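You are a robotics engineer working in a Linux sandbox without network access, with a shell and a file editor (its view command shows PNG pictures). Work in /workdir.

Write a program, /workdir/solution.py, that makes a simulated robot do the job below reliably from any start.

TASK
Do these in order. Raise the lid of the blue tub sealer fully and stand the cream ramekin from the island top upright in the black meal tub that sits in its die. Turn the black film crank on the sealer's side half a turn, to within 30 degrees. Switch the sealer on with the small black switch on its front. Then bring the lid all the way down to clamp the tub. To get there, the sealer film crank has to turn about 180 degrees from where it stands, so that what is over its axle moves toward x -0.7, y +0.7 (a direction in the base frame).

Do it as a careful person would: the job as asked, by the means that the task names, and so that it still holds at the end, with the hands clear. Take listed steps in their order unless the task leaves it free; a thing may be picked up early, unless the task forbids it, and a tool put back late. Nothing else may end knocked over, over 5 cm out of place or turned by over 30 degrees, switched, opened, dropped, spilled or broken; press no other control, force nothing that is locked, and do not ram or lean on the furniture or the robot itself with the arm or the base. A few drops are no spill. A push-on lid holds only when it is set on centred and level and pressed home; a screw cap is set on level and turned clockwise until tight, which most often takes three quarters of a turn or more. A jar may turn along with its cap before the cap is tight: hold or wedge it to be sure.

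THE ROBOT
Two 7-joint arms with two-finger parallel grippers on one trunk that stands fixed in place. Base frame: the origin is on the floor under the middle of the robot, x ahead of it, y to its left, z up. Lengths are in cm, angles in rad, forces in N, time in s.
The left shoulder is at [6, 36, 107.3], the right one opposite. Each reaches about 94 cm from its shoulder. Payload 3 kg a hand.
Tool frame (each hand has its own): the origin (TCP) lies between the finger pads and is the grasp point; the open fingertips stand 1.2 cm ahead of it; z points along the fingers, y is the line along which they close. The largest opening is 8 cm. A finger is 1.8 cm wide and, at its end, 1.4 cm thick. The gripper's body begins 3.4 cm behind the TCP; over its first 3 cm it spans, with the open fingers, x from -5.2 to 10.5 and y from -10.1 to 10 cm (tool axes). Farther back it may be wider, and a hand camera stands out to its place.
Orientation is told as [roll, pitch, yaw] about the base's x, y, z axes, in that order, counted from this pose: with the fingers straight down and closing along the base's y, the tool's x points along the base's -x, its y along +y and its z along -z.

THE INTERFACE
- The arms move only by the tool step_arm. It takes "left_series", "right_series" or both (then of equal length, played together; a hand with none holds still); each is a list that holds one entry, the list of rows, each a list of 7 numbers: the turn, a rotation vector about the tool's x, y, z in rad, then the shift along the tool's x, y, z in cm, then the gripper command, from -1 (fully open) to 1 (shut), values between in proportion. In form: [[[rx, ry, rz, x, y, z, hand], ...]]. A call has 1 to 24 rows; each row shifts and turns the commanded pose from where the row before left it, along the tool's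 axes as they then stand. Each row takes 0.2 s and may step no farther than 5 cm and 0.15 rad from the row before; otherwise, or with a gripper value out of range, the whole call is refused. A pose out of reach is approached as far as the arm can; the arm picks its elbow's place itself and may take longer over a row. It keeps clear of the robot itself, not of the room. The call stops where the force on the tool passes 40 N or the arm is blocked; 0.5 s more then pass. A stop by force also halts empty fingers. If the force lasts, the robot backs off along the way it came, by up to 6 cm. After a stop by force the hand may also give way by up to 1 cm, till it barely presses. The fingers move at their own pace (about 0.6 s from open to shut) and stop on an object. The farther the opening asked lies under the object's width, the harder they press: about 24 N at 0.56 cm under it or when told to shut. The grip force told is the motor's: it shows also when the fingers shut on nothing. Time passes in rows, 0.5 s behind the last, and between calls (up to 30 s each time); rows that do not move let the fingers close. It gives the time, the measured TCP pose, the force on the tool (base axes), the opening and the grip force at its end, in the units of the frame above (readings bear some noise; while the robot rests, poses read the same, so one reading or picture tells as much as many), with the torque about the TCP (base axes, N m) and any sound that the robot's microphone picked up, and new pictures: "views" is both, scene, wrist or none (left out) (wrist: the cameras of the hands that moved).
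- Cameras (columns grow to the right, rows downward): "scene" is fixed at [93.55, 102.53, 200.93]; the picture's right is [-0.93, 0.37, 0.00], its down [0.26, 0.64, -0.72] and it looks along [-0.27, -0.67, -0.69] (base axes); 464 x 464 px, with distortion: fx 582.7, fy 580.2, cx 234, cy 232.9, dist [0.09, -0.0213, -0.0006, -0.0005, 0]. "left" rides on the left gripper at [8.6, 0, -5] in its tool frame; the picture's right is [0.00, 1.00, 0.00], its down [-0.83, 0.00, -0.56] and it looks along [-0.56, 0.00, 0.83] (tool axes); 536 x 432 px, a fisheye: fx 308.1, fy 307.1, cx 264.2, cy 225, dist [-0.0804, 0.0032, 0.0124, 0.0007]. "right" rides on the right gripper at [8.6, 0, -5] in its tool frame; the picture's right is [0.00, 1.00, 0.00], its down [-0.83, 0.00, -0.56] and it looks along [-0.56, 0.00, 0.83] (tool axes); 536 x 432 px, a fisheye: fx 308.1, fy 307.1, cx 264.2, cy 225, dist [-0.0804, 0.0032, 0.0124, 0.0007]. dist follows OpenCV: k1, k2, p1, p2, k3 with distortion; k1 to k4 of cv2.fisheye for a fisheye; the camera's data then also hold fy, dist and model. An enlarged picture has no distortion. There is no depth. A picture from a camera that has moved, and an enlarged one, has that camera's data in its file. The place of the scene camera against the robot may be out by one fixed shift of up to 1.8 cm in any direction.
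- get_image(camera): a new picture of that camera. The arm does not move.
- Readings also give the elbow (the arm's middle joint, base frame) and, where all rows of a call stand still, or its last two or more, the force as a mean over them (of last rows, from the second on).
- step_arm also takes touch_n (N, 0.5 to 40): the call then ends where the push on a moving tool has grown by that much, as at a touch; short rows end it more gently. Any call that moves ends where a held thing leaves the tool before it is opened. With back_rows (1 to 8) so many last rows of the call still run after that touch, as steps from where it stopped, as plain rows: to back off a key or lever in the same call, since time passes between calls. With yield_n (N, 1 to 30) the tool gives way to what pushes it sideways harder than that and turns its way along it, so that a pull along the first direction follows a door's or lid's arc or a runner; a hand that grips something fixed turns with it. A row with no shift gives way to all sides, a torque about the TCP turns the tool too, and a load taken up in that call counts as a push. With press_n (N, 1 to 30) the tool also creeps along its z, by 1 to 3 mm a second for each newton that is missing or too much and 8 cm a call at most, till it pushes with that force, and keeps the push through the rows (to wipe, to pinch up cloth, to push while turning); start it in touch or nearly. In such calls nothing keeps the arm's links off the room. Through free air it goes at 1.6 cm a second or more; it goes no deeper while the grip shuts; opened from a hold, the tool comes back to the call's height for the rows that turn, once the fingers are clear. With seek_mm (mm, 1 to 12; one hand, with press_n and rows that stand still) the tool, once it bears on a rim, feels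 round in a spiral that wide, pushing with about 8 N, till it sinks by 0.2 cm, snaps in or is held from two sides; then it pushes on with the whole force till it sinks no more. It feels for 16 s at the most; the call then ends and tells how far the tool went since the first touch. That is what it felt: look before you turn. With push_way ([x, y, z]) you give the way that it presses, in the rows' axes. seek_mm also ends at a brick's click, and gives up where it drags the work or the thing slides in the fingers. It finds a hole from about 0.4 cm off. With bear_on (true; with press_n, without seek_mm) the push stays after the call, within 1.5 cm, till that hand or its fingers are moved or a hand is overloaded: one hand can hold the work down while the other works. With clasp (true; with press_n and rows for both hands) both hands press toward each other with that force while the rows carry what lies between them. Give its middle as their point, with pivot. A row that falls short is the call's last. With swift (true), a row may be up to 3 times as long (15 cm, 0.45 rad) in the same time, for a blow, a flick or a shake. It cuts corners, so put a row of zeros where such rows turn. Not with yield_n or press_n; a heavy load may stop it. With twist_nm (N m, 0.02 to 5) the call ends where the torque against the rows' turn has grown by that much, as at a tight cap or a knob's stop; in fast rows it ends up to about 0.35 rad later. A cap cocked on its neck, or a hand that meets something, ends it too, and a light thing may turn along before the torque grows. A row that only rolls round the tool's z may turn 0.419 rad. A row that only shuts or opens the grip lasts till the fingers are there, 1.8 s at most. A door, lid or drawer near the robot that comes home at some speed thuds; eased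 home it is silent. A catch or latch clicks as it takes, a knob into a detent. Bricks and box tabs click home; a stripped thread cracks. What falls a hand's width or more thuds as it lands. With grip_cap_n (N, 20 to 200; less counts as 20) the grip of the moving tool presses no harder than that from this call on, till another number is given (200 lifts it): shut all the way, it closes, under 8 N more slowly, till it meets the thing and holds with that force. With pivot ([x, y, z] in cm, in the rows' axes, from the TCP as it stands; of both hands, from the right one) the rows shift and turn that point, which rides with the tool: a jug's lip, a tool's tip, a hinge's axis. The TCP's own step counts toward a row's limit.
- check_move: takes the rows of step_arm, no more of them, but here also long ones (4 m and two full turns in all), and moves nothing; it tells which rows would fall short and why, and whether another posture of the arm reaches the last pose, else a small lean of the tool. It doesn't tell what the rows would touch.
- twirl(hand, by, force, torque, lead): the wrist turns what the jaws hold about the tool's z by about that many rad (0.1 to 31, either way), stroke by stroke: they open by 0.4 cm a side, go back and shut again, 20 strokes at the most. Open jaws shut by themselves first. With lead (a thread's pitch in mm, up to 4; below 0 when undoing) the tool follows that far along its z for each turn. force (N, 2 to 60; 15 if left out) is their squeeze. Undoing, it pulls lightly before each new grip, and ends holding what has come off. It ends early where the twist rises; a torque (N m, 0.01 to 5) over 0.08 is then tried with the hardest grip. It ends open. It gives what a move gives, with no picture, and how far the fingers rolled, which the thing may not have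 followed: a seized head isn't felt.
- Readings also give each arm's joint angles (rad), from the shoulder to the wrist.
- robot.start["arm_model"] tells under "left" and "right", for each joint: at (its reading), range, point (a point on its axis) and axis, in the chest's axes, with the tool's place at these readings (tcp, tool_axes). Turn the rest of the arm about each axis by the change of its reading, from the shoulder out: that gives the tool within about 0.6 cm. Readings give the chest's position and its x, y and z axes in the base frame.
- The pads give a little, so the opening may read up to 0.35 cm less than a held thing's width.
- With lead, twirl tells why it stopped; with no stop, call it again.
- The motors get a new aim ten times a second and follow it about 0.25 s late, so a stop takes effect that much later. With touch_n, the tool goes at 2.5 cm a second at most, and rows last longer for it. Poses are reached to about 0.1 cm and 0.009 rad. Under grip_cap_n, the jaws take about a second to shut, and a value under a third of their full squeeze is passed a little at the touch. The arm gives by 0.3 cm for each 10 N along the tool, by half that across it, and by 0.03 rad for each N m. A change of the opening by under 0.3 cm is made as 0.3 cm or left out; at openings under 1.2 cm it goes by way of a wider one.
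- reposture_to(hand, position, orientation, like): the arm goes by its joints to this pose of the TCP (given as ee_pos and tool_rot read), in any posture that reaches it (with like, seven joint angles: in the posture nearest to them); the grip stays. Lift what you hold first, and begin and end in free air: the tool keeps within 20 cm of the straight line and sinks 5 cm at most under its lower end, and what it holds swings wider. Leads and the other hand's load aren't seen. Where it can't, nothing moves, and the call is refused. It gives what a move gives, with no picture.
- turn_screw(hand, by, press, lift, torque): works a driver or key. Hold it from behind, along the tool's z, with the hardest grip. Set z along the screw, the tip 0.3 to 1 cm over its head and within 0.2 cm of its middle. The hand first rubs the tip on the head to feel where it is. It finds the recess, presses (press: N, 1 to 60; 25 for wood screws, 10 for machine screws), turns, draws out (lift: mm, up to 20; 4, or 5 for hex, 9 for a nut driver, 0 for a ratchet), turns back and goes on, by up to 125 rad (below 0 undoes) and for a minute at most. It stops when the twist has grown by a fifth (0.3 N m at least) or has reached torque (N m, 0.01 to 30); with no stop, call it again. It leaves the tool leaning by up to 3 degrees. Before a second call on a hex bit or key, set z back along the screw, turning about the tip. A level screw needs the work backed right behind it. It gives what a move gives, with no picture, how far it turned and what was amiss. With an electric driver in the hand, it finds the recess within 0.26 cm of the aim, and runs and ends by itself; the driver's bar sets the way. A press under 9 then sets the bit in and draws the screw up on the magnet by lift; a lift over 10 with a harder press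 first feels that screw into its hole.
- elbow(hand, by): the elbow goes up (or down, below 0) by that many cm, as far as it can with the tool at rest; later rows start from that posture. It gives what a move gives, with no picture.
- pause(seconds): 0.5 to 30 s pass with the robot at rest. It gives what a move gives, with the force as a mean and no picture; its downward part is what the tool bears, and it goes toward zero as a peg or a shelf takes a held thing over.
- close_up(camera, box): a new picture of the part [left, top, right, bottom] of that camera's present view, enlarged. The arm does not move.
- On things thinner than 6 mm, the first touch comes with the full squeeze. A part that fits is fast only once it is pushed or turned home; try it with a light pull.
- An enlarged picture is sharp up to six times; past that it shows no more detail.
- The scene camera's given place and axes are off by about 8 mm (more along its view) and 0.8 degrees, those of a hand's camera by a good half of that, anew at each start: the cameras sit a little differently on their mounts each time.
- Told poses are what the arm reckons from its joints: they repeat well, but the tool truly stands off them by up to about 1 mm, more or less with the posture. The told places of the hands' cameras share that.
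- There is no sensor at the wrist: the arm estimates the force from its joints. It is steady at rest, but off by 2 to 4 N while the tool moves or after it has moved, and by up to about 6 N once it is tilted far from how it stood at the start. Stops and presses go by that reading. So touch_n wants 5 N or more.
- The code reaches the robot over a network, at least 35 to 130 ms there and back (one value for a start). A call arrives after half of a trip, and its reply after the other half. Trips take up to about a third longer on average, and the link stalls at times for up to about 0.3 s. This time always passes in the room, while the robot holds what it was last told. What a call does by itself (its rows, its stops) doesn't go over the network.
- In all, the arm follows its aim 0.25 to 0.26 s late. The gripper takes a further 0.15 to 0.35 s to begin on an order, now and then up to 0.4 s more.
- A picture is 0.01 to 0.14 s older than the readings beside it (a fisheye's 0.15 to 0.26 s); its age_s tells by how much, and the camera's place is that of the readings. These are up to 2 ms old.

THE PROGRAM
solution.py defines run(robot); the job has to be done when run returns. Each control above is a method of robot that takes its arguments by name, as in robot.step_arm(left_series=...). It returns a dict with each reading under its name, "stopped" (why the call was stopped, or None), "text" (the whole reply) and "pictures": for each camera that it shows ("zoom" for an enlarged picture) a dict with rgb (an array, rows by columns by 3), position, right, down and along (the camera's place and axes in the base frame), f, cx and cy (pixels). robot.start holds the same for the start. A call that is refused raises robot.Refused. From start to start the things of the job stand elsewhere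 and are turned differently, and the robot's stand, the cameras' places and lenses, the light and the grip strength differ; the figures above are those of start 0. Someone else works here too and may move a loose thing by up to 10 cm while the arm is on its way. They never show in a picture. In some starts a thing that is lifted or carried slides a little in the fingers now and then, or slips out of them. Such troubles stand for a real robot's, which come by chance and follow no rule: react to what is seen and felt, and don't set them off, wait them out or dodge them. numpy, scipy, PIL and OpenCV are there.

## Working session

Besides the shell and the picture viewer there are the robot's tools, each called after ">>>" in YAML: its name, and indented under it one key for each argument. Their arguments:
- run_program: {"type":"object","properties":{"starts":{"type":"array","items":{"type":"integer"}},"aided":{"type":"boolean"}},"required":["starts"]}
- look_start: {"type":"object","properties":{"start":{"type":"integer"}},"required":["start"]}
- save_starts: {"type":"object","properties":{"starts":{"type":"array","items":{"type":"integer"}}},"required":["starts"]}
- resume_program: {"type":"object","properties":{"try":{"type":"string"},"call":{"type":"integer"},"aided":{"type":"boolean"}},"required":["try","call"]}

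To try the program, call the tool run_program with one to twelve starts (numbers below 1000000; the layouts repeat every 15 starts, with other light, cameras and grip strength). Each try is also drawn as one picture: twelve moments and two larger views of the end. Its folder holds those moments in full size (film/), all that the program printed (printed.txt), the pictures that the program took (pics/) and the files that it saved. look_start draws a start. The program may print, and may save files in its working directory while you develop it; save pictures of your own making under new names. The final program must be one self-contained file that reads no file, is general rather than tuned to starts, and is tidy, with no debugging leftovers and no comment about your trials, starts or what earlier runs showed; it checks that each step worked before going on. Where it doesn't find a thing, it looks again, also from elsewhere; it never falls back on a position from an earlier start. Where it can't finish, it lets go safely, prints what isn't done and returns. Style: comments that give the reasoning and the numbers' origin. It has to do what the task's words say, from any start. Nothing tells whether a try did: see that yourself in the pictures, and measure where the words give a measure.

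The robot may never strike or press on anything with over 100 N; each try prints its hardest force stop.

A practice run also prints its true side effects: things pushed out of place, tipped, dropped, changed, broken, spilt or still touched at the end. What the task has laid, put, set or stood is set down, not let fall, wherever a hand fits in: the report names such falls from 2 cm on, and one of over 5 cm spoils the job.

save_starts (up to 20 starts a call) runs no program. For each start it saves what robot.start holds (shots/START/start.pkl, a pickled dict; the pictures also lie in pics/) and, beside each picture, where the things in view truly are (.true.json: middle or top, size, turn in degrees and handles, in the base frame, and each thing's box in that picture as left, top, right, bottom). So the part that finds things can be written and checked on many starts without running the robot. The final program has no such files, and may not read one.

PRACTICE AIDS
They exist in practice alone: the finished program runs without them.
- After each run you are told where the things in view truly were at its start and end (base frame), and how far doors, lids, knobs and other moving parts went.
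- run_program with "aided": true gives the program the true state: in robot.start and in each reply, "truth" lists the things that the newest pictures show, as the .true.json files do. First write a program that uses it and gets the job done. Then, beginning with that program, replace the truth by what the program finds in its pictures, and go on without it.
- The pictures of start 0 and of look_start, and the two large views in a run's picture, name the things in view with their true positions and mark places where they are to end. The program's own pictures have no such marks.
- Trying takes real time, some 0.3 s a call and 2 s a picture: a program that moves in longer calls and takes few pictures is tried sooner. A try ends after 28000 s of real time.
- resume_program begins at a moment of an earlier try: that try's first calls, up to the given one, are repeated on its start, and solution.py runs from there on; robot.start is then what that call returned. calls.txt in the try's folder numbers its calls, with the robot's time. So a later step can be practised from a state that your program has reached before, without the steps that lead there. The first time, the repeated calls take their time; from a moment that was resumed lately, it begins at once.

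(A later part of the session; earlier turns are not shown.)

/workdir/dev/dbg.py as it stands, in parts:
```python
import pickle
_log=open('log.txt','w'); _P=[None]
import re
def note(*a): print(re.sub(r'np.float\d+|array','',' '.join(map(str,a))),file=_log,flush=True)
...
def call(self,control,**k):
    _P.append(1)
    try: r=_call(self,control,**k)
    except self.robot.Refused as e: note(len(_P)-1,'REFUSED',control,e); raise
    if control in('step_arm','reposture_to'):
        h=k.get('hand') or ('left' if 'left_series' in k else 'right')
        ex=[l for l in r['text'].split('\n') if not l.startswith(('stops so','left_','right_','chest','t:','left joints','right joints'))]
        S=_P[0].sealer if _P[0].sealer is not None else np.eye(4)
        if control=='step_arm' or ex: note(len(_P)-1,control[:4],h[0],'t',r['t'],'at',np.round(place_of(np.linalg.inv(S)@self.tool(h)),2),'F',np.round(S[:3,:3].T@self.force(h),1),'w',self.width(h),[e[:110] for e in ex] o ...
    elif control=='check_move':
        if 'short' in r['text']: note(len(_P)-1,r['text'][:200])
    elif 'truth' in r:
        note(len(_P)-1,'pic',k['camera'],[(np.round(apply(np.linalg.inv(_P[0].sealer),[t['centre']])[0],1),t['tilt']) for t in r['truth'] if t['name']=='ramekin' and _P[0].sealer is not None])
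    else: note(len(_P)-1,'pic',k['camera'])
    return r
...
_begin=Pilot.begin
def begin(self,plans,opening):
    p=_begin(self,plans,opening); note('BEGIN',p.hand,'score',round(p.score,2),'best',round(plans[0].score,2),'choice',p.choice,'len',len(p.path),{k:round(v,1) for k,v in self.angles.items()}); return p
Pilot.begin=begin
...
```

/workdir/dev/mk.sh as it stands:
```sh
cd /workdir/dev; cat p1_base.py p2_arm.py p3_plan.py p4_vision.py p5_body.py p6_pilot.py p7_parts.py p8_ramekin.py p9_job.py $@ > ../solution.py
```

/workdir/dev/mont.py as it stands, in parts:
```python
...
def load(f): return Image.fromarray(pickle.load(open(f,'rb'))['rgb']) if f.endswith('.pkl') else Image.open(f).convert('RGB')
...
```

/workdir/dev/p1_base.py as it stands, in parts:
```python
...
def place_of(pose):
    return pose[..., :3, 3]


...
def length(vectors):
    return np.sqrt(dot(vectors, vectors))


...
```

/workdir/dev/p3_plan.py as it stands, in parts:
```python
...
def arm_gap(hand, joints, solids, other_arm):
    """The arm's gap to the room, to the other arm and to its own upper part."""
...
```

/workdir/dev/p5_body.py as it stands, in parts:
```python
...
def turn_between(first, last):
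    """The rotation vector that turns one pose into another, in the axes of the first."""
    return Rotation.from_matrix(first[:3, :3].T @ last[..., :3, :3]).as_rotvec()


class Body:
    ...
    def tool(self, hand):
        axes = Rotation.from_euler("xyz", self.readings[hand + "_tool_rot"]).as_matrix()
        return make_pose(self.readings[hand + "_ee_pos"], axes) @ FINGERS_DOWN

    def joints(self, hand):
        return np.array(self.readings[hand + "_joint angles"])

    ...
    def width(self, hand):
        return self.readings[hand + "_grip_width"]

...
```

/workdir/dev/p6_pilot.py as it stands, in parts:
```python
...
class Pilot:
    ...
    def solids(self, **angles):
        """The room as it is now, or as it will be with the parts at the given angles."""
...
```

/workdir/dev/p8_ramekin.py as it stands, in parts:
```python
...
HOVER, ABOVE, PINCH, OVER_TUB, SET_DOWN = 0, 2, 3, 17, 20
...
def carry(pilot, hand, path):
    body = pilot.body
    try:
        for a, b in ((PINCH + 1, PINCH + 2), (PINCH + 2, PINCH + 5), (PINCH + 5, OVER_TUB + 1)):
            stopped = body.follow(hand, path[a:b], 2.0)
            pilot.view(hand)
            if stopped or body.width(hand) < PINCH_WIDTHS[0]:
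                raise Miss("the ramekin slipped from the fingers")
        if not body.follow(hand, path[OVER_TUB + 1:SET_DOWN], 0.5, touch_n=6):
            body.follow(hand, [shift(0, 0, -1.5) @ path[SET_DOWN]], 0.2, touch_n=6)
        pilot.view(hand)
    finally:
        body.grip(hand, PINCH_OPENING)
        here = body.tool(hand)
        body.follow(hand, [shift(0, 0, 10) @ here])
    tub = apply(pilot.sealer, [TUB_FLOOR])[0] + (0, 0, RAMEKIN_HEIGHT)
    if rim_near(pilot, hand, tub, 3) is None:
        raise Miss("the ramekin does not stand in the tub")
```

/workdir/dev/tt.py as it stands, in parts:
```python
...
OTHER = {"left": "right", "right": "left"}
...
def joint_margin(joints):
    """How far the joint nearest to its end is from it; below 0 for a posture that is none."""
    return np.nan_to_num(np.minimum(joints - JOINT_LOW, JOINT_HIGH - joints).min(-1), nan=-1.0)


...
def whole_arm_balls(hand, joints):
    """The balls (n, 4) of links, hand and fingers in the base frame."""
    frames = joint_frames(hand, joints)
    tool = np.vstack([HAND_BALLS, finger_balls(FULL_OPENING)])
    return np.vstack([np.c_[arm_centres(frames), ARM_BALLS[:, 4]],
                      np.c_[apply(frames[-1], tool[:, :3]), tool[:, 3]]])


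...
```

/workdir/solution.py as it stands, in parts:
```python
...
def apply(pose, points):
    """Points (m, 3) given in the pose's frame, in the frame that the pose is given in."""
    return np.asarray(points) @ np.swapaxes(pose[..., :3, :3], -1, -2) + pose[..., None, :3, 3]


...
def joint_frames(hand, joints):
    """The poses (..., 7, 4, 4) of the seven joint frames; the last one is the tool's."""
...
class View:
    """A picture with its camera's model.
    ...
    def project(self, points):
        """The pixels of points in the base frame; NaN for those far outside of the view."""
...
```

>>> run_program:
  starts: [4,0,13]
  aided: true

```text
start 4: the program ran to its end; ended at 228 s after 168 calls; force stops 0; side effects: none; picture: runs/011_start4/film.png
truly, at the start (base frame, cm): sealer lid middle [30.7, -69.7, 101.6], turned to 3.0 degrees (shut 0.0, open 85.0); ramekin middle [36.8, -42.3, 90.0], turned -135.0 degrees; sealer film crank middle [18.6, -80.4, 97.2], turned to -0.0 degrees (shut 0.0, open 360.0); tub sealer power switch middle [47.7, -66.8, 90.9], turned to -0.0 degrees (shut 0.0, open 50.0)
truly, at the end (base frame, cm): sealer lid middle [30.7, -69.7, 101.1], turned to 0.1 degrees (shut 0.0, open 85.0); sealer film crank middle [18.7, -80.4, 96.9], turned to 170.8 degrees (shut 0.0, open 360.0); tub sealer power switch middle [47.7, -66.8, 92.3], turned to 49.7 degrees (shut 0.0, open 50.0)
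truly, parts that move: sealer lid turns from 0 (shut) to 85 (open) degrees: 3 at the start, 0.1 to 85 on the way, 0.1 at the end; sealer film crank turns from 0 (shut) to 360 (open) degrees: -0 at the start, -0 to 170.8 on the way, 170.8 at the end; tub sealer power switch turns from 0 (shut) to 50 (open) degrees: -0 at the start, -0 to 49.7 on the way, 49.7 at the end; label printer print button slides from 0 (shut) to 5 (open) mm: -0 at the start, -0 to -0 on the way, -0 at the end; spray bottle trigger turns from 0 (shut) to 20 (open) degrees: -0 at the start, -0 to -0 on the way, -0 at the end; printer roll cover turns from 0 (shut) to 95 (open) degrees: -0 at the start, -0 to -0 on the way, -0 at the end; label printer power switch turns from 0 (shut) to 50 (open) degrees: -0 at the start, -0 to -0 on the way, -0 at the end; thermometer switch slides from 0 (shut) to 12 (open) mm: 0 at the start, 0 to 0 on the way, 0 at the end

start 0: the program ran to its end; ended at 231 s after 162 calls; force stops 0; side effects: none; picture: runs/011_start0/film.png
truly, at the start (base frame, cm): sealer lid middle [83.9, 23.6, 101.6], turned to 3.0 degrees (shut 0.0, open 85.0); ramekin middle [68.0, 31.6, 90.0], turned 170.0 degrees; sealer film crank middle [94.6, 11.6, 97.2], turned to -0.0 degrees (shut 0.0, open 360.0); tub sealer power switch middle [81.0, 40.6, 90.9], turned to -0.0 degrees (shut 0.0, open 50.0)
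truly, at the end (base frame, cm): sealer lid middle [83.9, 23.6, 101.1], turned to 0.1 degrees (shut 0.0, open 85.0); sealer film crank middle [94.6, 11.6, 96.8], turned to 175.7 degrees (shut 0.0, open 360.0); tub sealer power switch middle [81.0, 40.6, 92.3], turned to 50.0 degrees (shut 0.0, open 50.0)
truly, parts that move: sealer lid turns from 0 (shut) to 85 (open) degrees: 3 at the start, -0 to 85 on the way, 0.1 at the end; sealer film crank turns from 0 (shut) to 360 (open) degrees: -0 at the start, -0 to 175.7 on the way, 175.7 at the end; tub sealer power switch turns from 0 (shut) to 50 (open) degrees: -0 at the start, -0 to 50 on the way, 50 at the end; label printer print button slides from 0 (shut) to 5 (open) mm: -0 at the start, -0 to -0 on the way, -0 at the end; printer roll cover turns from 0 (shut) to 95 (open) degrees: -0 at the start, -0 to -0 on the way, -0 at the end; spray bottle trigger turns from 0 (shut) to 20 (open) degrees: -0 at the start, -0 to -0 on the way, -0 at the end; thermometer switch slides from 0 (shut) to 12 (open) mm: 0 at the start, 0 to 0 on the way, 0 at the end; label printer power switch turns from 0 (shut) to 50 (open) degrees: -0 at the start, -0 to -0 on the way, -0 at the end

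start 13: the program ran to its end; ended at 92 s after 68 calls; force stops 0; side effects: island ramekin tipped; island ramekin was dropped, not set down; ramekin was let fall 5 cm into its place; picture: runs/011_start13/film.png
truly, at the start (base frame, cm): sealer lid middle [47.4, -16.0, 101.6], turned to 3.0 degrees (shut 0.0, open 85.0); ramekin middle [74.0, -0.5, 90.0], turned 61.0 degrees; sealer film crank middle [31.3, -15.1, 97.2], turned to -0.0 degrees (shut 0.0, open 360.0); tub sealer power switch middle [61.5, -26.0, 90.9], turned to -0.0 degrees (shut 0.0, open 50.0); spray bottle trigger middle [52.3, -54.5, 110.5], turned to -0.0 degrees (shut 0.0, open 20.0); label printer plug middle [29.2, -45.0, 107.5], turned 90.0 degrees
truly, at the end (base frame, cm): sealer lid middle [37.3, -16.0, 113.0], turned to 85.0 degrees (shut 0.0, open 85.0); ramekin middle [47.6, -13.7, 98.8], turned -90.0 degrees; meal tub middle [47.9, -16.0, 96.7], turned -90.0 degrees; sealer film crank middle [31.3, -15.1, 97.2], turned to -0.0 degrees (shut 0.0, open 360.0); tub sealer power switch middle [61.5, -26.0, 90.9], turned to -0.0 degrees (shut 0.0, open 50.0); sponge middle [56.5, -35.1, 89.8]; thermometer switch middle [96.2, -28.3, 90.7], slid to 0.0 (shut 0.0, open 1.2); probe thermometer middle [96.2, -17.8, 89.1], turned 90.0 degrees
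truly, parts that move: sealer lid turns from 0 (shut) to 85 (open) degrees: 3 at the start, 2.6 to 85 on the way, 85 at the end; sealer film crank turns from 0 (shut) to 360 (open) degrees: -0 at the start, -0 to -0 on the way, -0 at the end; tub sealer power switch turns from 0 (shut) to 50 (open) degrees: -0 at the start, -0 to -0 on the way, -0 at the end; spray bottle trigger turns from 0 (shut) to 20 (open) degrees: -0 at the start, -0 to -0 on the way, -0 at the end; label printer print button slides from 0 (shut) to 5 (open) mm: -0 at the start, -0 to -0 on the way, -0 at the end; printer roll cover turns from 0 (shut) to 95 (open) degrees: -0 at the start, -0 to -0 on the way, -0 at the end; label printer power switch turns from 0 (shut) to 50 (open) degrees: -0 at the start, -0 to -0 on the way, -0 at the end; fork drawer slides from 0 (shut) to 384 (open) mm: 0 at the start, 0 to 0 on the way, 0 at the end
FAILED load_ramekin found no clear way for either arm
```

```bash
cd /workdir/runs; cat 011_start13/log.txt | cut -c1-250 | tail -n +8; echo; grep -v ' pic ' 011_start0/log.txt | cut -c1-150 | sed -n '4,200p' | grep -v '^rims'
```

```text
sealer error [-0.07  0.23 -0.07 -0.35]
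18 step r t 23.5 at [ 1.97 19.99 21.09] F [-0.2 -0.5  1.3] w 3.58 
BEGIN right score 2.09 best 2.09 choice 286 len 17 {'lid': 3.0, 'crank': 0.0, 'switch': 0.0}
19 step r t 26.8 at [ 1.98 16.72 14.97] F [0.2 0.7 1.8] w 3.58 
20 step r t 28.9 at [ 1.97 16.64 14.85] F [ 1.6 -4.3  1.5] w 1.57 
21 step r t 31.9 at [ 2.   10.   30.98] F [-3.5  9.5 -4.2] w 1.57 
22 step r t 34.9 at [ 2.09 -5.94 39.41] F [0.7 9.1 6.1] w 1.57 
23 step r t 37.4 at [ 2.1  -7.27 39.54] F [ 0.5  2.5 -0.5] w 1.57 ['stopped in row 10 (right hand): the force on the tool changed by as much as was asked; the commanded pose now ']
24 step r t 38.1 at [ 2.1  -7.27 39.54] F [ 1.2  2.8 -0.5] w 1.57 
25 step r t 39.2 at [ 2.07 -7.32 39.55] F [-0.3 -0.5 -0.7] w 3.58 
26 step r t 40.6 at [  2.11 -13.14  43.42] F [-0.4 -0.8 -0.8] w 3.58 
27 pic scene [(([-15.6,  28.7,   2.1]), 0)]
28 pic left [(([-15.6,  28.7,   2.1]), 0)]
29 pic right [(([-15.6,  28.7,   2.1]), 0)]
35 step r t 49.1 at [ 1.48 20.2  19.62] F [-1.2  0.8  1.1] w 8.0 
BEGIN right score 2.72 best 2.72 choice 266 len 1 {'lid': (85.5), 'crank': 0.0, 'switch': 0.0}
36 pic right [(([-15.6,  28.7,   2.1]), 0)]
BEGIN right score 2.97 best 2.97 choice 47 len 1 {'lid': (85.5), 'crank': 0.0, 'switch': 0.0}
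39 pic right [(([-15.6,  28.7,   2.1]), 0)]
search [((0.9), ([74.4, -0.4, 91.9])), ((0.37), ([71. , -7.2, 91.9])), ((0.31), ([ 61.8, -33.9,  91.9]))]
48 step l t 65.0 at [-17.53  25.84  12.93] F [-0.2 -1.2  0.4] w 2.56 
BEGIN left score 1.79 best 1.79 choice 243 len 24 {'lid': (85.5), 'crank': 0.0, 'switch': 0.0}
49 pic left [(([-15.6,  28.7,   2.1]), 0)]
rims [((0.81), ([73.6, -0.7, 91.9])), ((0.2), ([ 66.7, -10.9,  91.9]))]
50 step l t 68.6 at [-17.29  25.08   6.41] F [ 0.9 -2.   0.9] w 2.56 
51 pic left [(([-15.6,  28.7,   2.1]), 0)]
rims [((0.54), ([73.5, -0.5, 91.9]))]
52 step l t 70.8 at [-17.31  25.07   2.87] F [-1.3 -0.8  1.2] w 2.56 
53 step l t 72.0 at [-17.31  25.06   2.89] F [-0.9 -0.8  1.6] w 0.67 
54 step l t 72.9 at [-17.33  25.03   6.44] F [ 0.7 -0.1 -1.2] w 0.67 
55 pic left [(([-15.3,  28.3,   5.7]), 1)]
56 step l t 74.7 at [-17.34  25.09  17.17] F [-0.3 -0.1  1.3] w 0.67 
57 pic left [(([-15.3,  28.3,  16.4]), 1)]
58 step l t 79.1 at [-6.34  7.7  17.08] F [-0.5  0.1  0.7] w 0.67 ['the left forearm leant on something, up to 45 N', 'hardest press of base, trunk or arm so far: 44 N', 'stopped in row 20 (left hand): the arm was blocked (forearm on something outsid
59 pic left [(([-2.7,  6.8, 16.3]), 1)]
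60 step l t 80.3 at [-6.3   7.72 17.09] F [-0.3 -0.1  1.8] w 2.56 ['the left forearm leant on something, up to 16 N', 'hardest press of base, trunk or arm so far: 44 N']
61 step l t 81.9 at [-6.14  7.54 27.03] F [ 0.5 -0.5  1.1] w 2.56 ['the left forearm leant on something, up to 12 N', 'hardest press of base, trunk or arm so far: 44 N']
MISS the ramekin slipped from the fingers
62 repo l t 83.6 at [-36.48  16.05  27.43] F [ 0.6 -2.   0.6] w 2.56 ['hardest press of base, trunk or arm so far: 44 N']
63 repo l t 86.1 at [-63.84   3.58  43.37] F [ 1.3 -1.6 -0.6] w 2.56 ['hardest press of base, trunk or arm so far: 44 N']
64 repo l t 88.6 at [-69.62 -25.53  57.87] F [0.8 0.7 0. ] w 2.56 ['hardest press of base, trunk or arm so far: 44 N']
65 repo r t 90.2 at [34.01  7.1  51.57] F [ 0.1 -1.   0.9] w 8.0 ['hardest press of base, trunk or arm so far: 44 N']
66 repo r t 92.0 at [-0.05 27.38 35.18] F [ 0.1 -0.9 -0.9] w 8.0 ['hardest press of base, trunk or arm so far: 44 N']
BEGIN right score 2.28 best 2.28 choice 249 len 1 {'lid': (85.5), 'crank': 0.0, 'switch': 0.0}
68 pic right [(([-2.2,  2.4, 10.9]), 88)]
search [((0.39), ([ 99.7, -21.8,  91.9])), ((0.34), ([89.3,  5.7, 91.9])), ((0.33), ([ 74.7, -26.8,  91.9]))]

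fit [0.03 0.05 0.04 0.02 0.02 0.02]
sealer error [-0.11  0.12  0.19 -0.05]
25 step l t 36.8 at [ 2.02 23.38 17.13] F [-0.1 -0.4 -0.3] w 3.61 
BEGIN left score 2.54 best 2.54 choice 245 len 11 {'lid': 3.0, 'crank': 0.0, 'switch': 0.0}
26 step l t 40.2 at [ 1.99 16.76 15.05] F [1.8 1.2 0.7] w 3.61 
27 step l t 43.1 at [ 1.97 16.79 14.92] F [ 1.1  1.  -2. ] w 1.58 
28 step l t 46.1 at [ 1.96  9.97 31.16] F [-3.6 10.4 -6. ] w 1.58 
29 step l t 46.9 at [ 1.96  9.95 31.16] F [-0.2  3.  -4.7] w 1.58 
30 step l t 49.7 at [ 1.94  9.95 31.03] F [-0.1  1.5  0.3] w 3.59 
31 step l t 51.1 at [ 2.06 13.6  37.08] F [-0.6 -0.4  0. ] w 3.59 
BEGIN left score 2.19 best 2.19 choice 37 len 11 {'lid': (42.7), 'crank': 0.0, 'switch': 0.0}
36 step l t 59.5 at [-1.88  9.76 31.36] F [-0.5  2.2 -0.7] w 3.59 
37 step l t 61.8 at [-1.92  9.67 31.06] F [-1.8 -0.3 -7.3] w 1.58 
38 step l t 64.8 at [-1.9  -6.24 39.15] F [-0.6  8.5 -7.5] w 1.61 
39 step l t 66.9 at [-1.9  -7.35 39.25] F [ 1.1  2.  -6.9] w 1.58 ['stopped in row 7 (left hand): the force on the tool changed by as much as was aske
40 step l t 67.7 at [-1.89 -7.34 39.25] F [ 0.8  1.8 -6.9] w 1.58 
41 step l t 69.7 at [-1.89 -7.33 39.3 ] F [0.7 1.3 0.9] w 3.59 
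42 step l t 71.1 at [-3.71 -2.19 43.5 ] F [ 0.3  1.  -0.1] w 3.59 
49 step l t 76.7 at [ 0.14 31.07  9.79] F [-0.6 -0.8  0.2] w 8.01 
BEGIN left score 2.92 best 2.92 choice 155 len 1 {'lid': (85.1), 'crank': 0.0, 'switch': 0.0}
BEGIN left score 2.91 best 2.91 choice 189 len 1 {'lid': (85.1), 'crank': 0.0, 'switch': 0.0}
search [((0.9), ([67.8, 31.8, 92.2])), ((0.45), ([40.7, 34.3, 92.2])), ((0.28), ([25.8, 49.5, 92.2]))]
59 step l t 87.0 at [-8.74 21.36 12.9 ] F [-0.8  1.2  1.6] w 2.64 
BEGIN left score 2.01 best 2.01 choice 123 len 24 {'lid': (85.1), 'crank': 0.0, 'switch': 0.0}
61 step l t 90.6 at [-8.82 21.32  6.37] F [-0.9  0.9  2. ] w 2.64 
63 step l t 93.0 at [-8.84 21.25  2.93] F [-0.2  0.4  1.9] w 2.64 
64 step l t 94.2 at [-8.84 21.27  2.94] F [0.3 0.3 2.2] w 0.33 
65 step l t 95.2 at [-8.84 21.32  6.43] F [ 0.5  1.2 -1.1] w 0.33 
67 step l t 97.1 at [-8.84 21.34 17.15] F [ 0.1  0.5 -1.4] w 0.33 
69 step l t 99.8 at [-3.67  3.08 17.26] F [0.1 0.7 0. ] w 0.33 
71 step l t 103.1 at [-3.7   3.01 11.37] F [0.4 1.5 1.1] w 0.33 
72 step l t 106.0 at [-3.78  2.99  9.83] F [-0.1  1.1  2.1] w 0.33 ['stopped in row 11 (left hand): the force on the tool changed by as much as was as
74 step l t 107.3 at [-3.78  2.99  9.83] F [-0.1  1.1  2. ] w 2.62 
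75 step l t 108.9 at [-3.71  3.03 19.82] F [-0.2  1.8  2.6] w 2.62 
84 step r t 122.3 at [-25.24 -13.76  12.39] F [-4.6 -0.2  0.1] w 3.65 
BEGIN right score 1.91 best 1.91 choice 411 len 23 {'lid': (85.1), 'crank': 0.0, 'switch': 0.0}
85 step r t 125.8 at [-18.28 -13.73  12.4 ] F [-2.8 -0.3  1. ] w 3.65 
86 step r t 128.1 at [-18.23 -13.75  12.45] F [-3.7 -1.1  3.1] w 1.78 
87 step r t 130.7 at [-18.23 -11.28  11.31] F [-3.2  1.5  1.6] w 1.78 
88 step r t 133.3 at [-18.24 -10.28   8.93] F [-4.5  2.3  0.3] w 1.78 
89 step r t 136.0 at [-18.24 -11.26   6.38] F [-4.2  4.1 -0.5] w 1.78 
90 step r t 138.7 at [-18.25 -13.74   5.19] F [-3.9  2.8 -5. ] w 1.78 
91 step r t 139.7 at [-18.25 -13.76   5.19] F [-0.4  1.7  1.1] w 1.78 
92 step r t 141.4 at [-18.24 -13.76   5.03] F [-2.3 -0.4  1.6] w 3.59 
93 step r t 142.8 at [-25.32 -13.68   5.16] F [-2.8 -0.2  0.3] w 3.59 
100 step r t 148.0 at [-29.77  -9.19  19.17] F [-1.6  0.2 -0.5] w 8.01 
BEGIN right score 2.93 best 2.93 choice 144 len 1 {'lid': (85.1), 'crank': (180.3), 'switch': 0.0}
BEGIN left score 2.44 best 2.44 choice 133 len 9 {'lid': (85.1), 'crank': (180.3), 'switch': 0.0}
109 step l t 165.4 at [ 9.96 17.41  2.88] F [-0.2  1.9  2.1] w 2.62 
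110 step l t 167.4 at [10.06 17.41  2.87] F [3.3 1.  1.5] w 1.19 
111 step l t 169.2 at [10.06 17.45  3.02] F [  7.6  -8.3 -13.7] w 1.21 
112 step l t 171.0 at [10.03 17.61  4.37] F [ 0.5  4.7 -8.3] w 1.21 
113 step l t 171.8 at [10.04 17.46  4.91] F [ 0.3  3.8 -4.2] w 1.21 ['heard: click']
114 step l t 172.7 at [10.05 17.45  4.92] F [2.9 1.6 0.4] w 1.21 
115 step l t 173.7 at [ 9.96 17.48  4.79] F [-0.   0.6  0.5] w 2.6 
116 step l t 175.1 at [ 9.93 19.05 11.63] F [-1.9  1.5  2. ] w 2.6 
122 step l t 178.8 at [ 1.5  24.6  17.48] F [-0.8  0.6  0.6] w 7.96 
BEGIN left score 2.94 best 2.94 choice 36 len 1 {'lid': (85.1), 'crank': (180.3), 'switch': (44.6)}
127 step l t 184.3 at [-2.01 -1.   42.48] F [-0.6  0.3 -0.8] w 3.59 
BEGIN left score 2.02 best 2.02 choice 21 len 11 {'lid': (85.1), 'crank': (180.3), 'switch': (44.6)}
128 step l t 187.8 at [-2.01 -7.3  39.62] F [ 1.1  0.8 -0.7] w 3.59 
129 step l t 189.8 at [-1.95 -7.22 39.35] F [-2.6  6.1 -0.2] w 1.61 
130 step l t 192.8 at [-2.    9.26 31.7 ] F [-0.8 -7.   0.5] w 1.58 
131 step l t 194.4 at [-2.    9.27 31.69] F [-0.4 -3.5 -0.3] w 1.58 
132 step l t 196.4 at [-1.97  9.27 31.79] F [ 0.4 -1.9  0.4] w 3.59 
133 step l t 197.8 at [-2.01 16.04 29.83] F [ 0.7 -1.3 -0.7] w 3.59 
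BEGIN left score 2.57 best 2.57 choice 231 len 11 {'lid': (44.4), 'crank': (180.3), 'switch': (44.6)}
138 step l t 206.1 at [ 2.01  9.13 31.7 ] F [0.6 1.1 0.4] w 3.59 
139 step l t 208.1 at [ 2.01  9.18 31.7 ] F [0.5 1.1 0.6] w 1.58 
140 step l t 211.1 at [ 2.03 16.71 15.03] F [ 0.3 -4.2 -0.6] w 1.58 
141 step l t 211.9 at [ 2.04 16.71 14.87] F [-0.2 -3.5  1. ] w 1.58 
142 step l t 212.7 at [ 2.04 16.74 14.69] F [-0.1 -3.5  3. ] w 1.58 
143 step l t 213.5 at [ 2.04 16.74 14.64] F [-0.8 -3.1  4.8] w 1.58 
144 step l t 214.4 at [ 2.04 16.7  14.56] F [-1.3 -2.7  8.4] w 1.58 
145 step l t 215.2 at [ 2.04 16.73 14.48] F [-2.  -1.8 11.5] w 1.58 
146 step l t 216.0 at [ 2.04 16.74 14.45] F [-2.  -1.5 14.6] w 1.58 
147 step l t 216.8 at [ 2.03 16.74 14.36] F [-2.8 -0.8 17.7] w 1.58 
148 step l t 217.6 at [ 2.03 16.72 14.31] F [-3.   0.2 21.4] w 1.58 
149 step l t 218.4 at [ 2.02 16.74 13.54] F [-1.9 -0.1 10.3] w 1.58 ['heard: click']
150 step l t 219.2 at [ 2.02 16.74 13.55] F [-2.3 -0.3  2.5] w 1.58 
151 step l t 220.4 at [ 2.14 16.82 13.47] F [ 0.4  0.1 -0.4] w 3.59 
152 step l t 221.9 at [ 2.04 23.82 13.29] F [ 1.1 -1.2 -1.2] w 3.59 
159 step l t 226.8 at [ 3.16 28.59 12.74] F [-0.6 -1.   0.9] w 7.96 
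BEGIN left score 2.93 best 2.93 choice 119 len 1 {'lid': (-0.4), 'crank': (180.3), 'switch': (44.6)}
```

View /workdir/runs/011_start13/film.png

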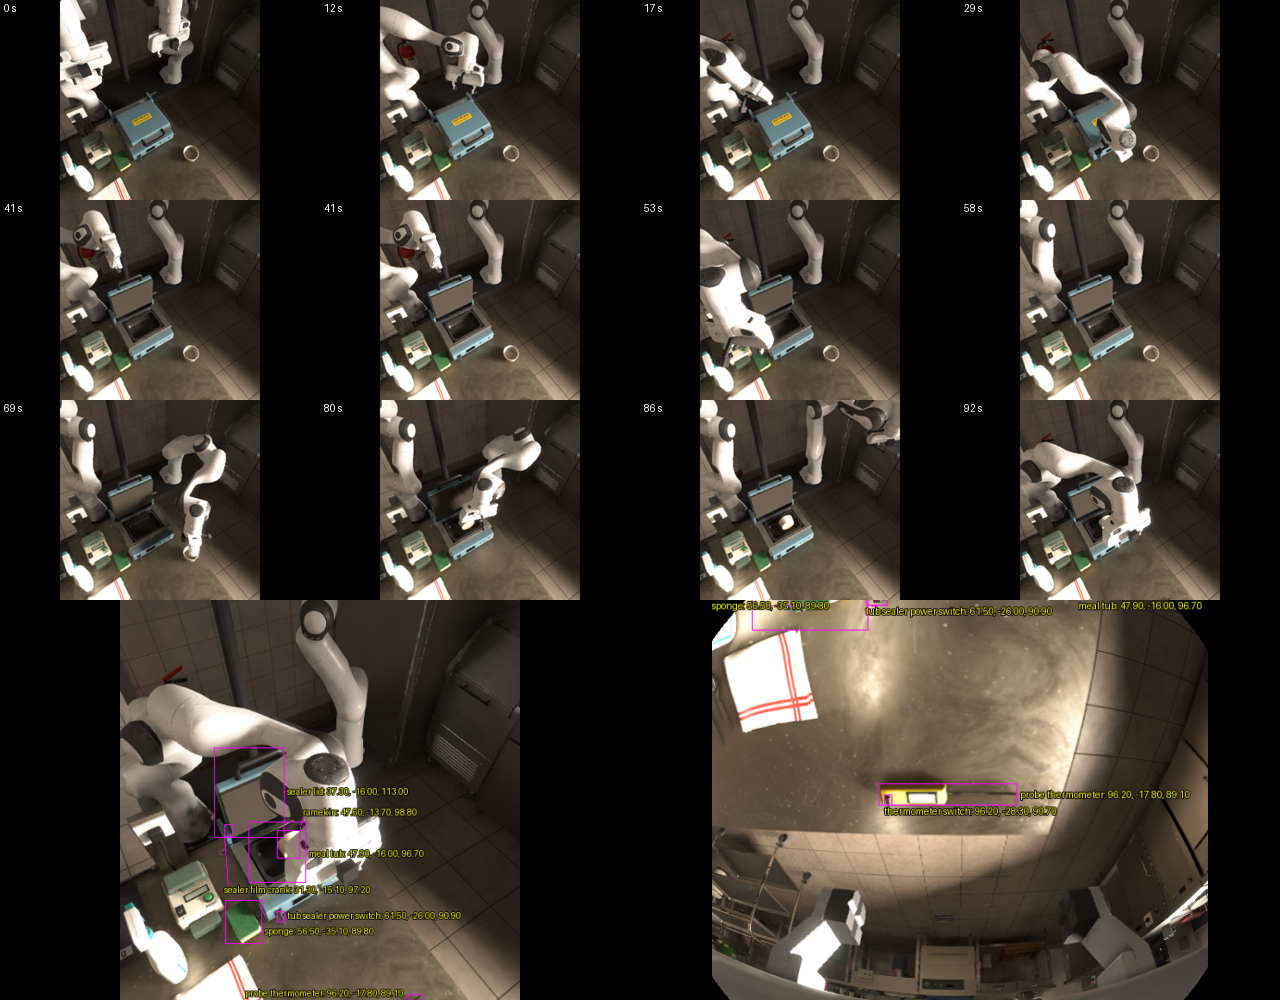

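```bash
cd /workdir/dev; python3 - <<'E'
s=open('dbg.py').read()
s=s.replace("""        if control=='step_arm' or ex: note(""","""        p=_PL[0]; dj=''
        if p is not None and p.hand==h and control=='step_arm':
            T=self.tool(h); i=np.argmin(length(place_of(p.path)-place_of(T))+10*length(turn_between(T,p.path))); q=self.joints(h)
            g=arm_gap(h,q,_P[0].solids(),whole_arm_balls(OTHER[h],self.joints(OTHER[h])))
            dj=f'i{i} dq {np.abs(q-p.joints[i]).max():.2f} gap {g:.1f} m {joint_margin(q):.2f}'; pickle.dump((len(_P)-1,h,q,i,p,S),_jf); _jf.flush()
        if control=='step_arm' or ex: note(""").replace("'w',self.width(h),","'w',self.width(h),dj,").replace("_P=[None]","_P=[None]; _PL=[None]; _jf=open('joints.pkl','wb')")
s=s.replace("p=_begin(self,plans,opening);","_PL[0]=None; p=_begin(self,plans,opening); _PL[0]=p;")
s=s.replace("pickle.dump((len(_P)-1,h,q,i,p,S),_jf)","pickle.dump((len(_P)-1,h,q,i,tuple(p),S),_jf)")
open('dbg.py','w').write(s)
s=open('p8_ramekin.py').read()
s=s.replace("((PINCH + 1, PINCH + 2), (PINCH + 2, PINCH + 5), (PINCH + 5, OVER_TUB + 1))","((PINCH + 1, PINCH + 2), (PINCH + 2, PINCH + 5), (8,10),(10,12),(12,14),(14,16),(16,18))")
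open('p8_ramekin.py','w').write(s)
E
sh mk.sh dbg.py; sed -n 56,62p ../runs/011_start13/calls.txt | cut -c1-200
```

```text
56 74.7 s step_arm
57 74.8 s get_image
58 79.1 s step_arm
59 79.2 s get_image
60 80.3 s step_arm
61 81.9 s step_arm
62 83.6 s reposture_to
```

>>> run_program:
  starts: [13]
  aided: true

```text
start 13: the program ran to its end; ended at 99 s after 77 calls; force stops 0; side effects: island ramekin tipped; island ramekin was dropped, not set down; ramekin was let fall 5 cm into its place; picture: runs/012_start13/film.png
truly, at the start (base frame, cm): sealer lid middle [47.4, -16.0, 101.6], turned to 3.0 degrees (shut 0.0, open 85.0); ramekin middle [74.0, -0.5, 90.0], turned 61.0 degrees; sealer film crank middle [31.3, -15.1, 97.2], turned to -0.0 degrees (shut 0.0, open 360.0); tub sealer power switch middle [61.5, -26.0, 90.9], turned to -0.0 degrees (shut 0.0, open 50.0); spray bottle trigger middle [52.3, -54.5, 110.5], turned to -0.0 degrees (shut 0.0, open 20.0); label printer plug middle [29.2, -45.0, 107.5], turned 90.0 degrees
truly, at the end (base frame, cm): sealer lid middle [37.3, -16.0, 113.0], turned to 85.0 degrees (shut 0.0, open 85.0); ramekin middle [48.6, -13.1, 98.8], turned -70.0 degrees; meal tub middle [48.0, -16.0, 96.7], turned -90.0 degrees; sealer film crank middle [31.3, -15.1, 97.2], turned to -0.0 degrees (shut 0.0, open 360.0); tub sealer power switch middle [61.5, -26.0, 90.9], turned to -0.0 degrees (shut 0.0, open 50.0); sponge middle [56.5, -35.1, 89.8]; thermometer switch middle [96.2, -28.3, 90.7], slid to 0.0 (shut 0.0, open 1.2); probe thermometer middle [96.2, -17.8, 89.1], turned 90.0 degrees
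truly, parts that move: sealer lid turns from 0 (shut) to 85 (open) degrees: 3 at the start, 2.8 to 85 on the way, 85 at the end; sealer film crank turns from 0 (shut) to 360 (open) degrees: -0 at the start, -0 to -0 on the way, -0 at the end; tub sealer power switch turns from 0 (shut) to 50 (open) degrees: -0 at the start, -0 to -0 on the way, -0 at the end; spray bottle trigger turns from 0 (shut) to 20 (open) degrees: -0 at the start, -0 to -0 on the way, -0 at the end; label printer print button slides from 0 (shut) to 5 (open) mm: -0 at the start, -0 to -0 on the way, -0 at the end; printer roll cover turns from 0 (shut) to 95 (open) degrees: -0 at the start, -0 to -0 on the way, -0 at the end; label printer power switch turns from 0 (shut) to 50 (open) degrees: -0 at the start, -0 to -0 on the way, -0 at the end; fork drawer slides from 0 (shut) to 384 (open) mm: 0 at the start, 0 to 0 on the way, 0 at the end
FAILED load_ramekin found no clear way for either arm
```

```bash
cd /workdir/runs/012_start13; grep -v ' pic ' log.txt | cut -c1-150 | sed -n '8,50p' | grep -v '^rims'; cat > /workdir/dev/t_j.py <<'E'
import sys,pickle; sys.path.insert(0,'/workdir')
import os; d=os.path.abspath(sys.argv[1]); os.chdir('/tmp')
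from solution import *
np.set_printoptions(suppress=True,linewidth=200,precision=2)
f=open(d+'/joints.pkl','rb'); lo,hi=int(sys.argv[2]),int(sys.argv[3])
while True:
    try: n,h,q,i,p,S=pickle.load(f)
    except EOFError: break
    if lo<=n<=hi: print(n,i,q,p[4][i],'elbow',place_of(joint_frames(h,q)[3]),place_of(joint_frames(h,p[4][i])[3]))
E
python3 /workdir/dev/t_j.py . 48 70
```

```text
19 step r t 27.0 at [ 2.01 16.74 14.89] F [-0.3  0.6  1.7] w 3.58 i2 dq 0.04 gap 6.3 m 0.96 
20 step r t 29.5 at [ 1.98 16.64 14.81] F [-1.9 -1.3  0.3] w 1.57 i2 dq 0.04 gap 6.3 m 0.96 
21 step r t 32.5 at [ 2.02  9.92 31.02] F [-3.5  8.4 -4.6] w 1.57 i8 dq 0.10 gap 11.5 m 0.93 
22 step r t 35.5 at [ 2.09 -5.95 39.34] F [-0.6  7.1  1.4] w 1.57 i14 dq 0.07 gap 8.3 m 0.36 
23 step r t 37.8 at [ 2.09 -7.16 39.45] F [0.8 2.8 4.3] w 1.57 i14 dq 0.08 gap 7.0 m 0.33 ['stopped in row 9 (right hand): the force on the tool chang
24 step r t 38.7 at [ 2.09 -7.16 39.45] F [1.1 2.1 4. ] w 1.57 i14 dq 0.08 gap 7.0 m 0.32 
25 step r t 40.3 at [ 2.09 -7.16 39.45] F [-0.5 -1.3  0.7] w 3.58 i14 dq 0.08 gap 7.0 m 0.32 
26 step r t 41.6 at [  2.06 -13.03  43.17] F [-0.4 -0.2 -0.3] w 3.58 i16 dq 0.08 gap 4.7 m 0.37 
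36 step r t 51.5 at [ 1.52 20.15 19.62] F [-1.6  0.4  1.3] w 8.0  
BEGIN right score 2.72 best 2.72 choice 266 len 1 {'lid': (85.3), 'crank': 0.0, 'switch': 0.0}
BEGIN right score 2.97 best 2.97 choice 116 len 1 {'lid': (85.3), 'crank': 0.0, 'switch': 0.0}
search [((0.89), ([74.3, -0.3, 92. ])), ((0.36), ([70.7, -6.7, 92. ])), ((0.35), ([ 60.2, -33.3,  92. ]))]
49 step l t 68.7 at [-17.63  25.84  12.92] F [ 0.1 -1.1  1.3] w 2.56  
BEGIN left score 1.79 best 1.79 choice 243 len 24 {'lid': (85.3), 'crank': 0.0, 'switch': 0.0}
51 step l t 72.2 at [-17.28  25.18   6.35] F [-0.5 -1.1  1.8] w 2.56 i2 dq 0.07 gap 9.5 m 0.72 
53 step l t 74.4 at [-17.23  25.19   2.91] F [-0.2 -0.2  1. ] w 2.56 i3 dq 0.06 gap 7.2 m 0.67 
54 step l t 75.6 at [-17.23  25.19   2.92] F [-0.3 -0.1  1. ] w 0.67 i3 dq 0.06 gap 7.2 m 0.67 
55 step l t 76.5 at [-17.32  25.22   6.41] F [-0.1 -0.5  0.5] w 0.67 i2 dq 0.07 gap 9.6 m 0.72 
57 step l t 78.3 at [-17.28  25.18  17.09] F [-0.2 -0.7  0.8] w 0.67 i7 dq 0.07 gap 17.5 m 0.82 
59 step l t 79.8 at [-14.99  20.8   17.09] F [ 0.3 -1.1  0.1] w 0.67 i9 dq 0.05 gap 16.6 m 0.83 
61 step l t 81.2 at [-12.57  16.57  17.16] F [0.3 0.3 0. ] w 0.67 i11 dq 0.06 gap 13.9 m 0.83 
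63 step l t 82.6 at [-9.84 12.55 17.09] F [-0.2 -0.8  0.4] w 0.67 i13 dq 0.05 gap 10.6 m 0.79 
65 step l t 84.0 at [-6.83  8.52 17.02] F [ 0.3  0.8 -0.2] w 0.67 i15 dq 0.06 gap 7.1 m 0.77 
67 step l t 85.0 at [-6.25  7.85 17.12] F [-0.2 -0.1  0.9] w 0.67 i15 dq 0.05 gap 6.7 m 0.75 ['the left forearm leant on something, up to 13 N', 'stop
69 step l t 86.2 at [-6.24  7.85 17.12] F [-0.2 -0.1  2.1] w 2.56 i15 dq 0.05 gap 6.7 m 0.75 ['the left forearm leant on something, up to 5 N']
70 step l t 87.8 at [-6.27  7.79 27.15] F [0.6 0.6 0.8] w 2.56 i15 dq 0.18 gap 9.2 m 0.83 
MISS the ramekin slipped from the fingers
BEGIN right score 2.28 best 2.28 choice 249 len 1 {'lid': (85.3), 'crank': 0.0, 'switch': 0.0}
search [((0.4), ([ 99.9, -21.4,  92. ])), ((0.33), ([ 74.6, -26.9,  92. ])), ((0.32), ([107.7, -10.9,  92. ]))]
51 2 [-0.28  1.    1.11  1.48 -0.98  1.12 -1.13] [-0.3   1.06  1.17  1.45 -1.05  1.16 -1.12] elbow [ 35.5   36.88 121.29] [ 36.05  37.39 120.02]
53 3 [-0.27  1.05  1.08  1.49 -1.02  1.07 -1.11] [-0.29  1.1   1.13  1.46 -1.08  1.12 -1.11] elbow [ 36.18  36.86 119.75] [ 36.61  37.36 118.62]
54 3 [-0.27  1.05  1.08  1.49 -1.02  1.07 -1.11] [-0.29  1.1   1.13  1.46 -1.08  1.12 -1.11] elbow [ 36.18  36.92 119.75] [ 36.61  37.36 118.62]
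55 2 [-0.28  1.    1.11  1.48 -0.98  1.12 -1.13] [-0.3   1.06  1.17  1.45 -1.05  1.16 -1.12] elbow [ 35.49  36.9  121.3 ] [ 36.05  37.39 120.02]
57 7 [-0.29  0.9   1.21  1.37 -0.88  1.29 -1.19] [-0.3   0.95  1.26  1.34 -0.95  1.33 -1.18] elbow [ 33.63  36.15 124.72] [ 34.35  36.45 123.51]
59 9 [-0.36  0.89  1.31  1.51 -0.9   1.26 -1.38] [-0.37  0.94  1.35  1.49 -0.95  1.3  -1.37] elbow [ 33.05  37.67 125.52] [ 33.75  38.03 124.4 ]
61 11 [-0.39  0.89  1.38  1.61 -0.89  1.25 -1.58] [-0.4   0.95  1.42  1.59 -0.95  1.3  -1.57] elbow [ 32.76  38.27 125.88] [ 33.57  38.68 124.6 ]
63 13 [-0.38  0.93  1.45  1.66 -0.9   1.28 -1.78] [-0.39  0.98  1.48  1.65 -0.96  1.32 -1.76] elbow [ 33.11  38.13 125.39] [ 33.75  38.46 124.34]
65 15 [-0.34  0.95  1.48  1.68 -0.9   1.3  -1.99] [-0.34  1.01  1.52  1.68 -0.96  1.34 -1.96] elbow [ 33.46  37.   124.96] [ 34.15  37.34 123.81]
67 15 [-0.33  0.97  1.5   1.68 -0.92  1.32 -2.01] [-0.34  1.01  1.52  1.68 -0.96  1.34 -1.96] elbow [ 33.72  36.8  124.56] [ 34.15  37.34 123.81]
69 15 [-0.33  0.97  1.5   1.68 -0.92  1.32 -2.01] [-0.34  1.01  1.52  1.68 -0.96  1.34 -1.96] elbow [ 33.72  36.85 124.56] [ 34.15  37.34 123.81]
70 15 [-0.29  0.89  1.58  1.5  -0.82  1.5  -2.06] [-0.34  1.01  1.52  1.68 -0.96  1.34 -1.96] elbow [ 31.78  35.21 127.33] [ 34.15  37.34 123.81]
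```

```bash
cd /workdir/runs/012_start13; ls film; grep -n 'leant' log.txt | head -1 | cut -c90-400; cat > /workdir/dev/t_ov.py <<'E'
import sys,pickle,json; sys.path.insert(0,'/workdir')
import os; d=os.path.abspath(sys.argv[1]); os.chdir('/tmp')
from solution import *
from PIL import Image
np.set_printoptions(suppress=True,linewidth=200,precision=1)
f=open(d+'/joints.pkl','rb'); N=int(sys.argv[2])
while True:
    n,h,q,i,p,S=pickle.load(f)
    if n==N: break
B=whole_arm_balls(h,q); print(np.c_[apply(np.linalg.inv(S),B[:23,:3]),B[:23,3],B[:23,:3]])
st=pickle.load(open('/workdir/shots/13/start.pkl','rb')); v=View('scene',st['pictures']['scene'],np.eye(4),np.ones(3))
im=cv2.resize(np.array(Image.open(d+'/film/'+sys.argv[3]).convert('RGB')),None,fx=2,fy=2,interpolation=cv2.INTER_CUBIC); im0=im.copy()
for b in B[:23]:
    u=v.project(b[None,:3])[0]*2; r=2*v.focal[0]*b[3]/length(b[:3]-place_of(v.pose)); cv2.circle(im,(int(u[0]),int(u[1])),int(r),(255,0,0),1)
Image.fromarray(np.hstack([im0,im])).save('/workdir/pics/m.png')
E
python3 /workdir/dev/t_ov.py . 67 $(ls film | sed -n 10p); ls film | sed -n 10p
```

```text
00_0s.png
01_12s.png
02_17s.png
03_30s.png
04_42s.png
05_42s.png
06_56s.png
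07_62s.png
08_74s.png
09_85s.png
10_90s.png
11_99s.png
m 0.75 ['the left forearm leant on something, up to 13 N', 'stopped in row 3 (left hand): the arm was blocked; the commanded pose is now the measured one']
[[-51.8 -39.4  -7.7   8.    6.   36.   80.3]
 [-51.8 -39.4   4.3   6.    6.   36.   92.3]
 [-44.7 -36.9  19.3   5.6   8.4  28.9 107.3]
 [-58.8 -41.8  19.3   5.6   3.6  43.1 107.3]
 [-54.9 -33.5  23.8   6.   11.9  39.1 111.8]
 [-55.8 -27.7  27.8   5.8  17.7  40.  115.7]
 [-57.9 -21.7  32.    6.   23.7  42.1 120. ]
 [-56.2 -15.1  32.5   5.8  30.3  40.3 120.5]
 [-54.1  -8.8  32.    5.6  36.6  38.2 119.9]
 [-51.2 -14.5  41.2   5.6  30.9  35.4 129.2]
 [-49.   -8.1  40.6   5.8  37.2  33.1 128.6]
 [-45.5  -2.4  40.    6.   42.9  29.6 128. ]
 [-39.4  -0.6  39.3   5.8  44.7  23.5 127.2]
 [-35.9   5.1  38.4   4.8  50.4  20.  126.3]
 [-32.    9.3  37.6   3.8  54.6  16.1 125.5]
 [-26.6  12.   36.8   4.   57.2  10.6 124.8]
 [-19.9  13.7  35.9   5.   59.    3.9 123.9]
 [-17.5   5.8  36.5   5.2  51.    1.6 124.5]
 [-13.2   7.1  37.    5.2  52.4  -2.7 125. ]
 [ -9.7   8.5  41.2   4.8  53.7  -6.3 129.1]
 [ -9.    8.4  36.6   4.8  53.6  -6.9 124.6]
 [ -8.1   8.2  30.5   4.8  53.4  -7.8 118.4]
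 [-14.3   9.1  28.4   3.   54.4  -1.6 116.3]]
09_85s.png
```

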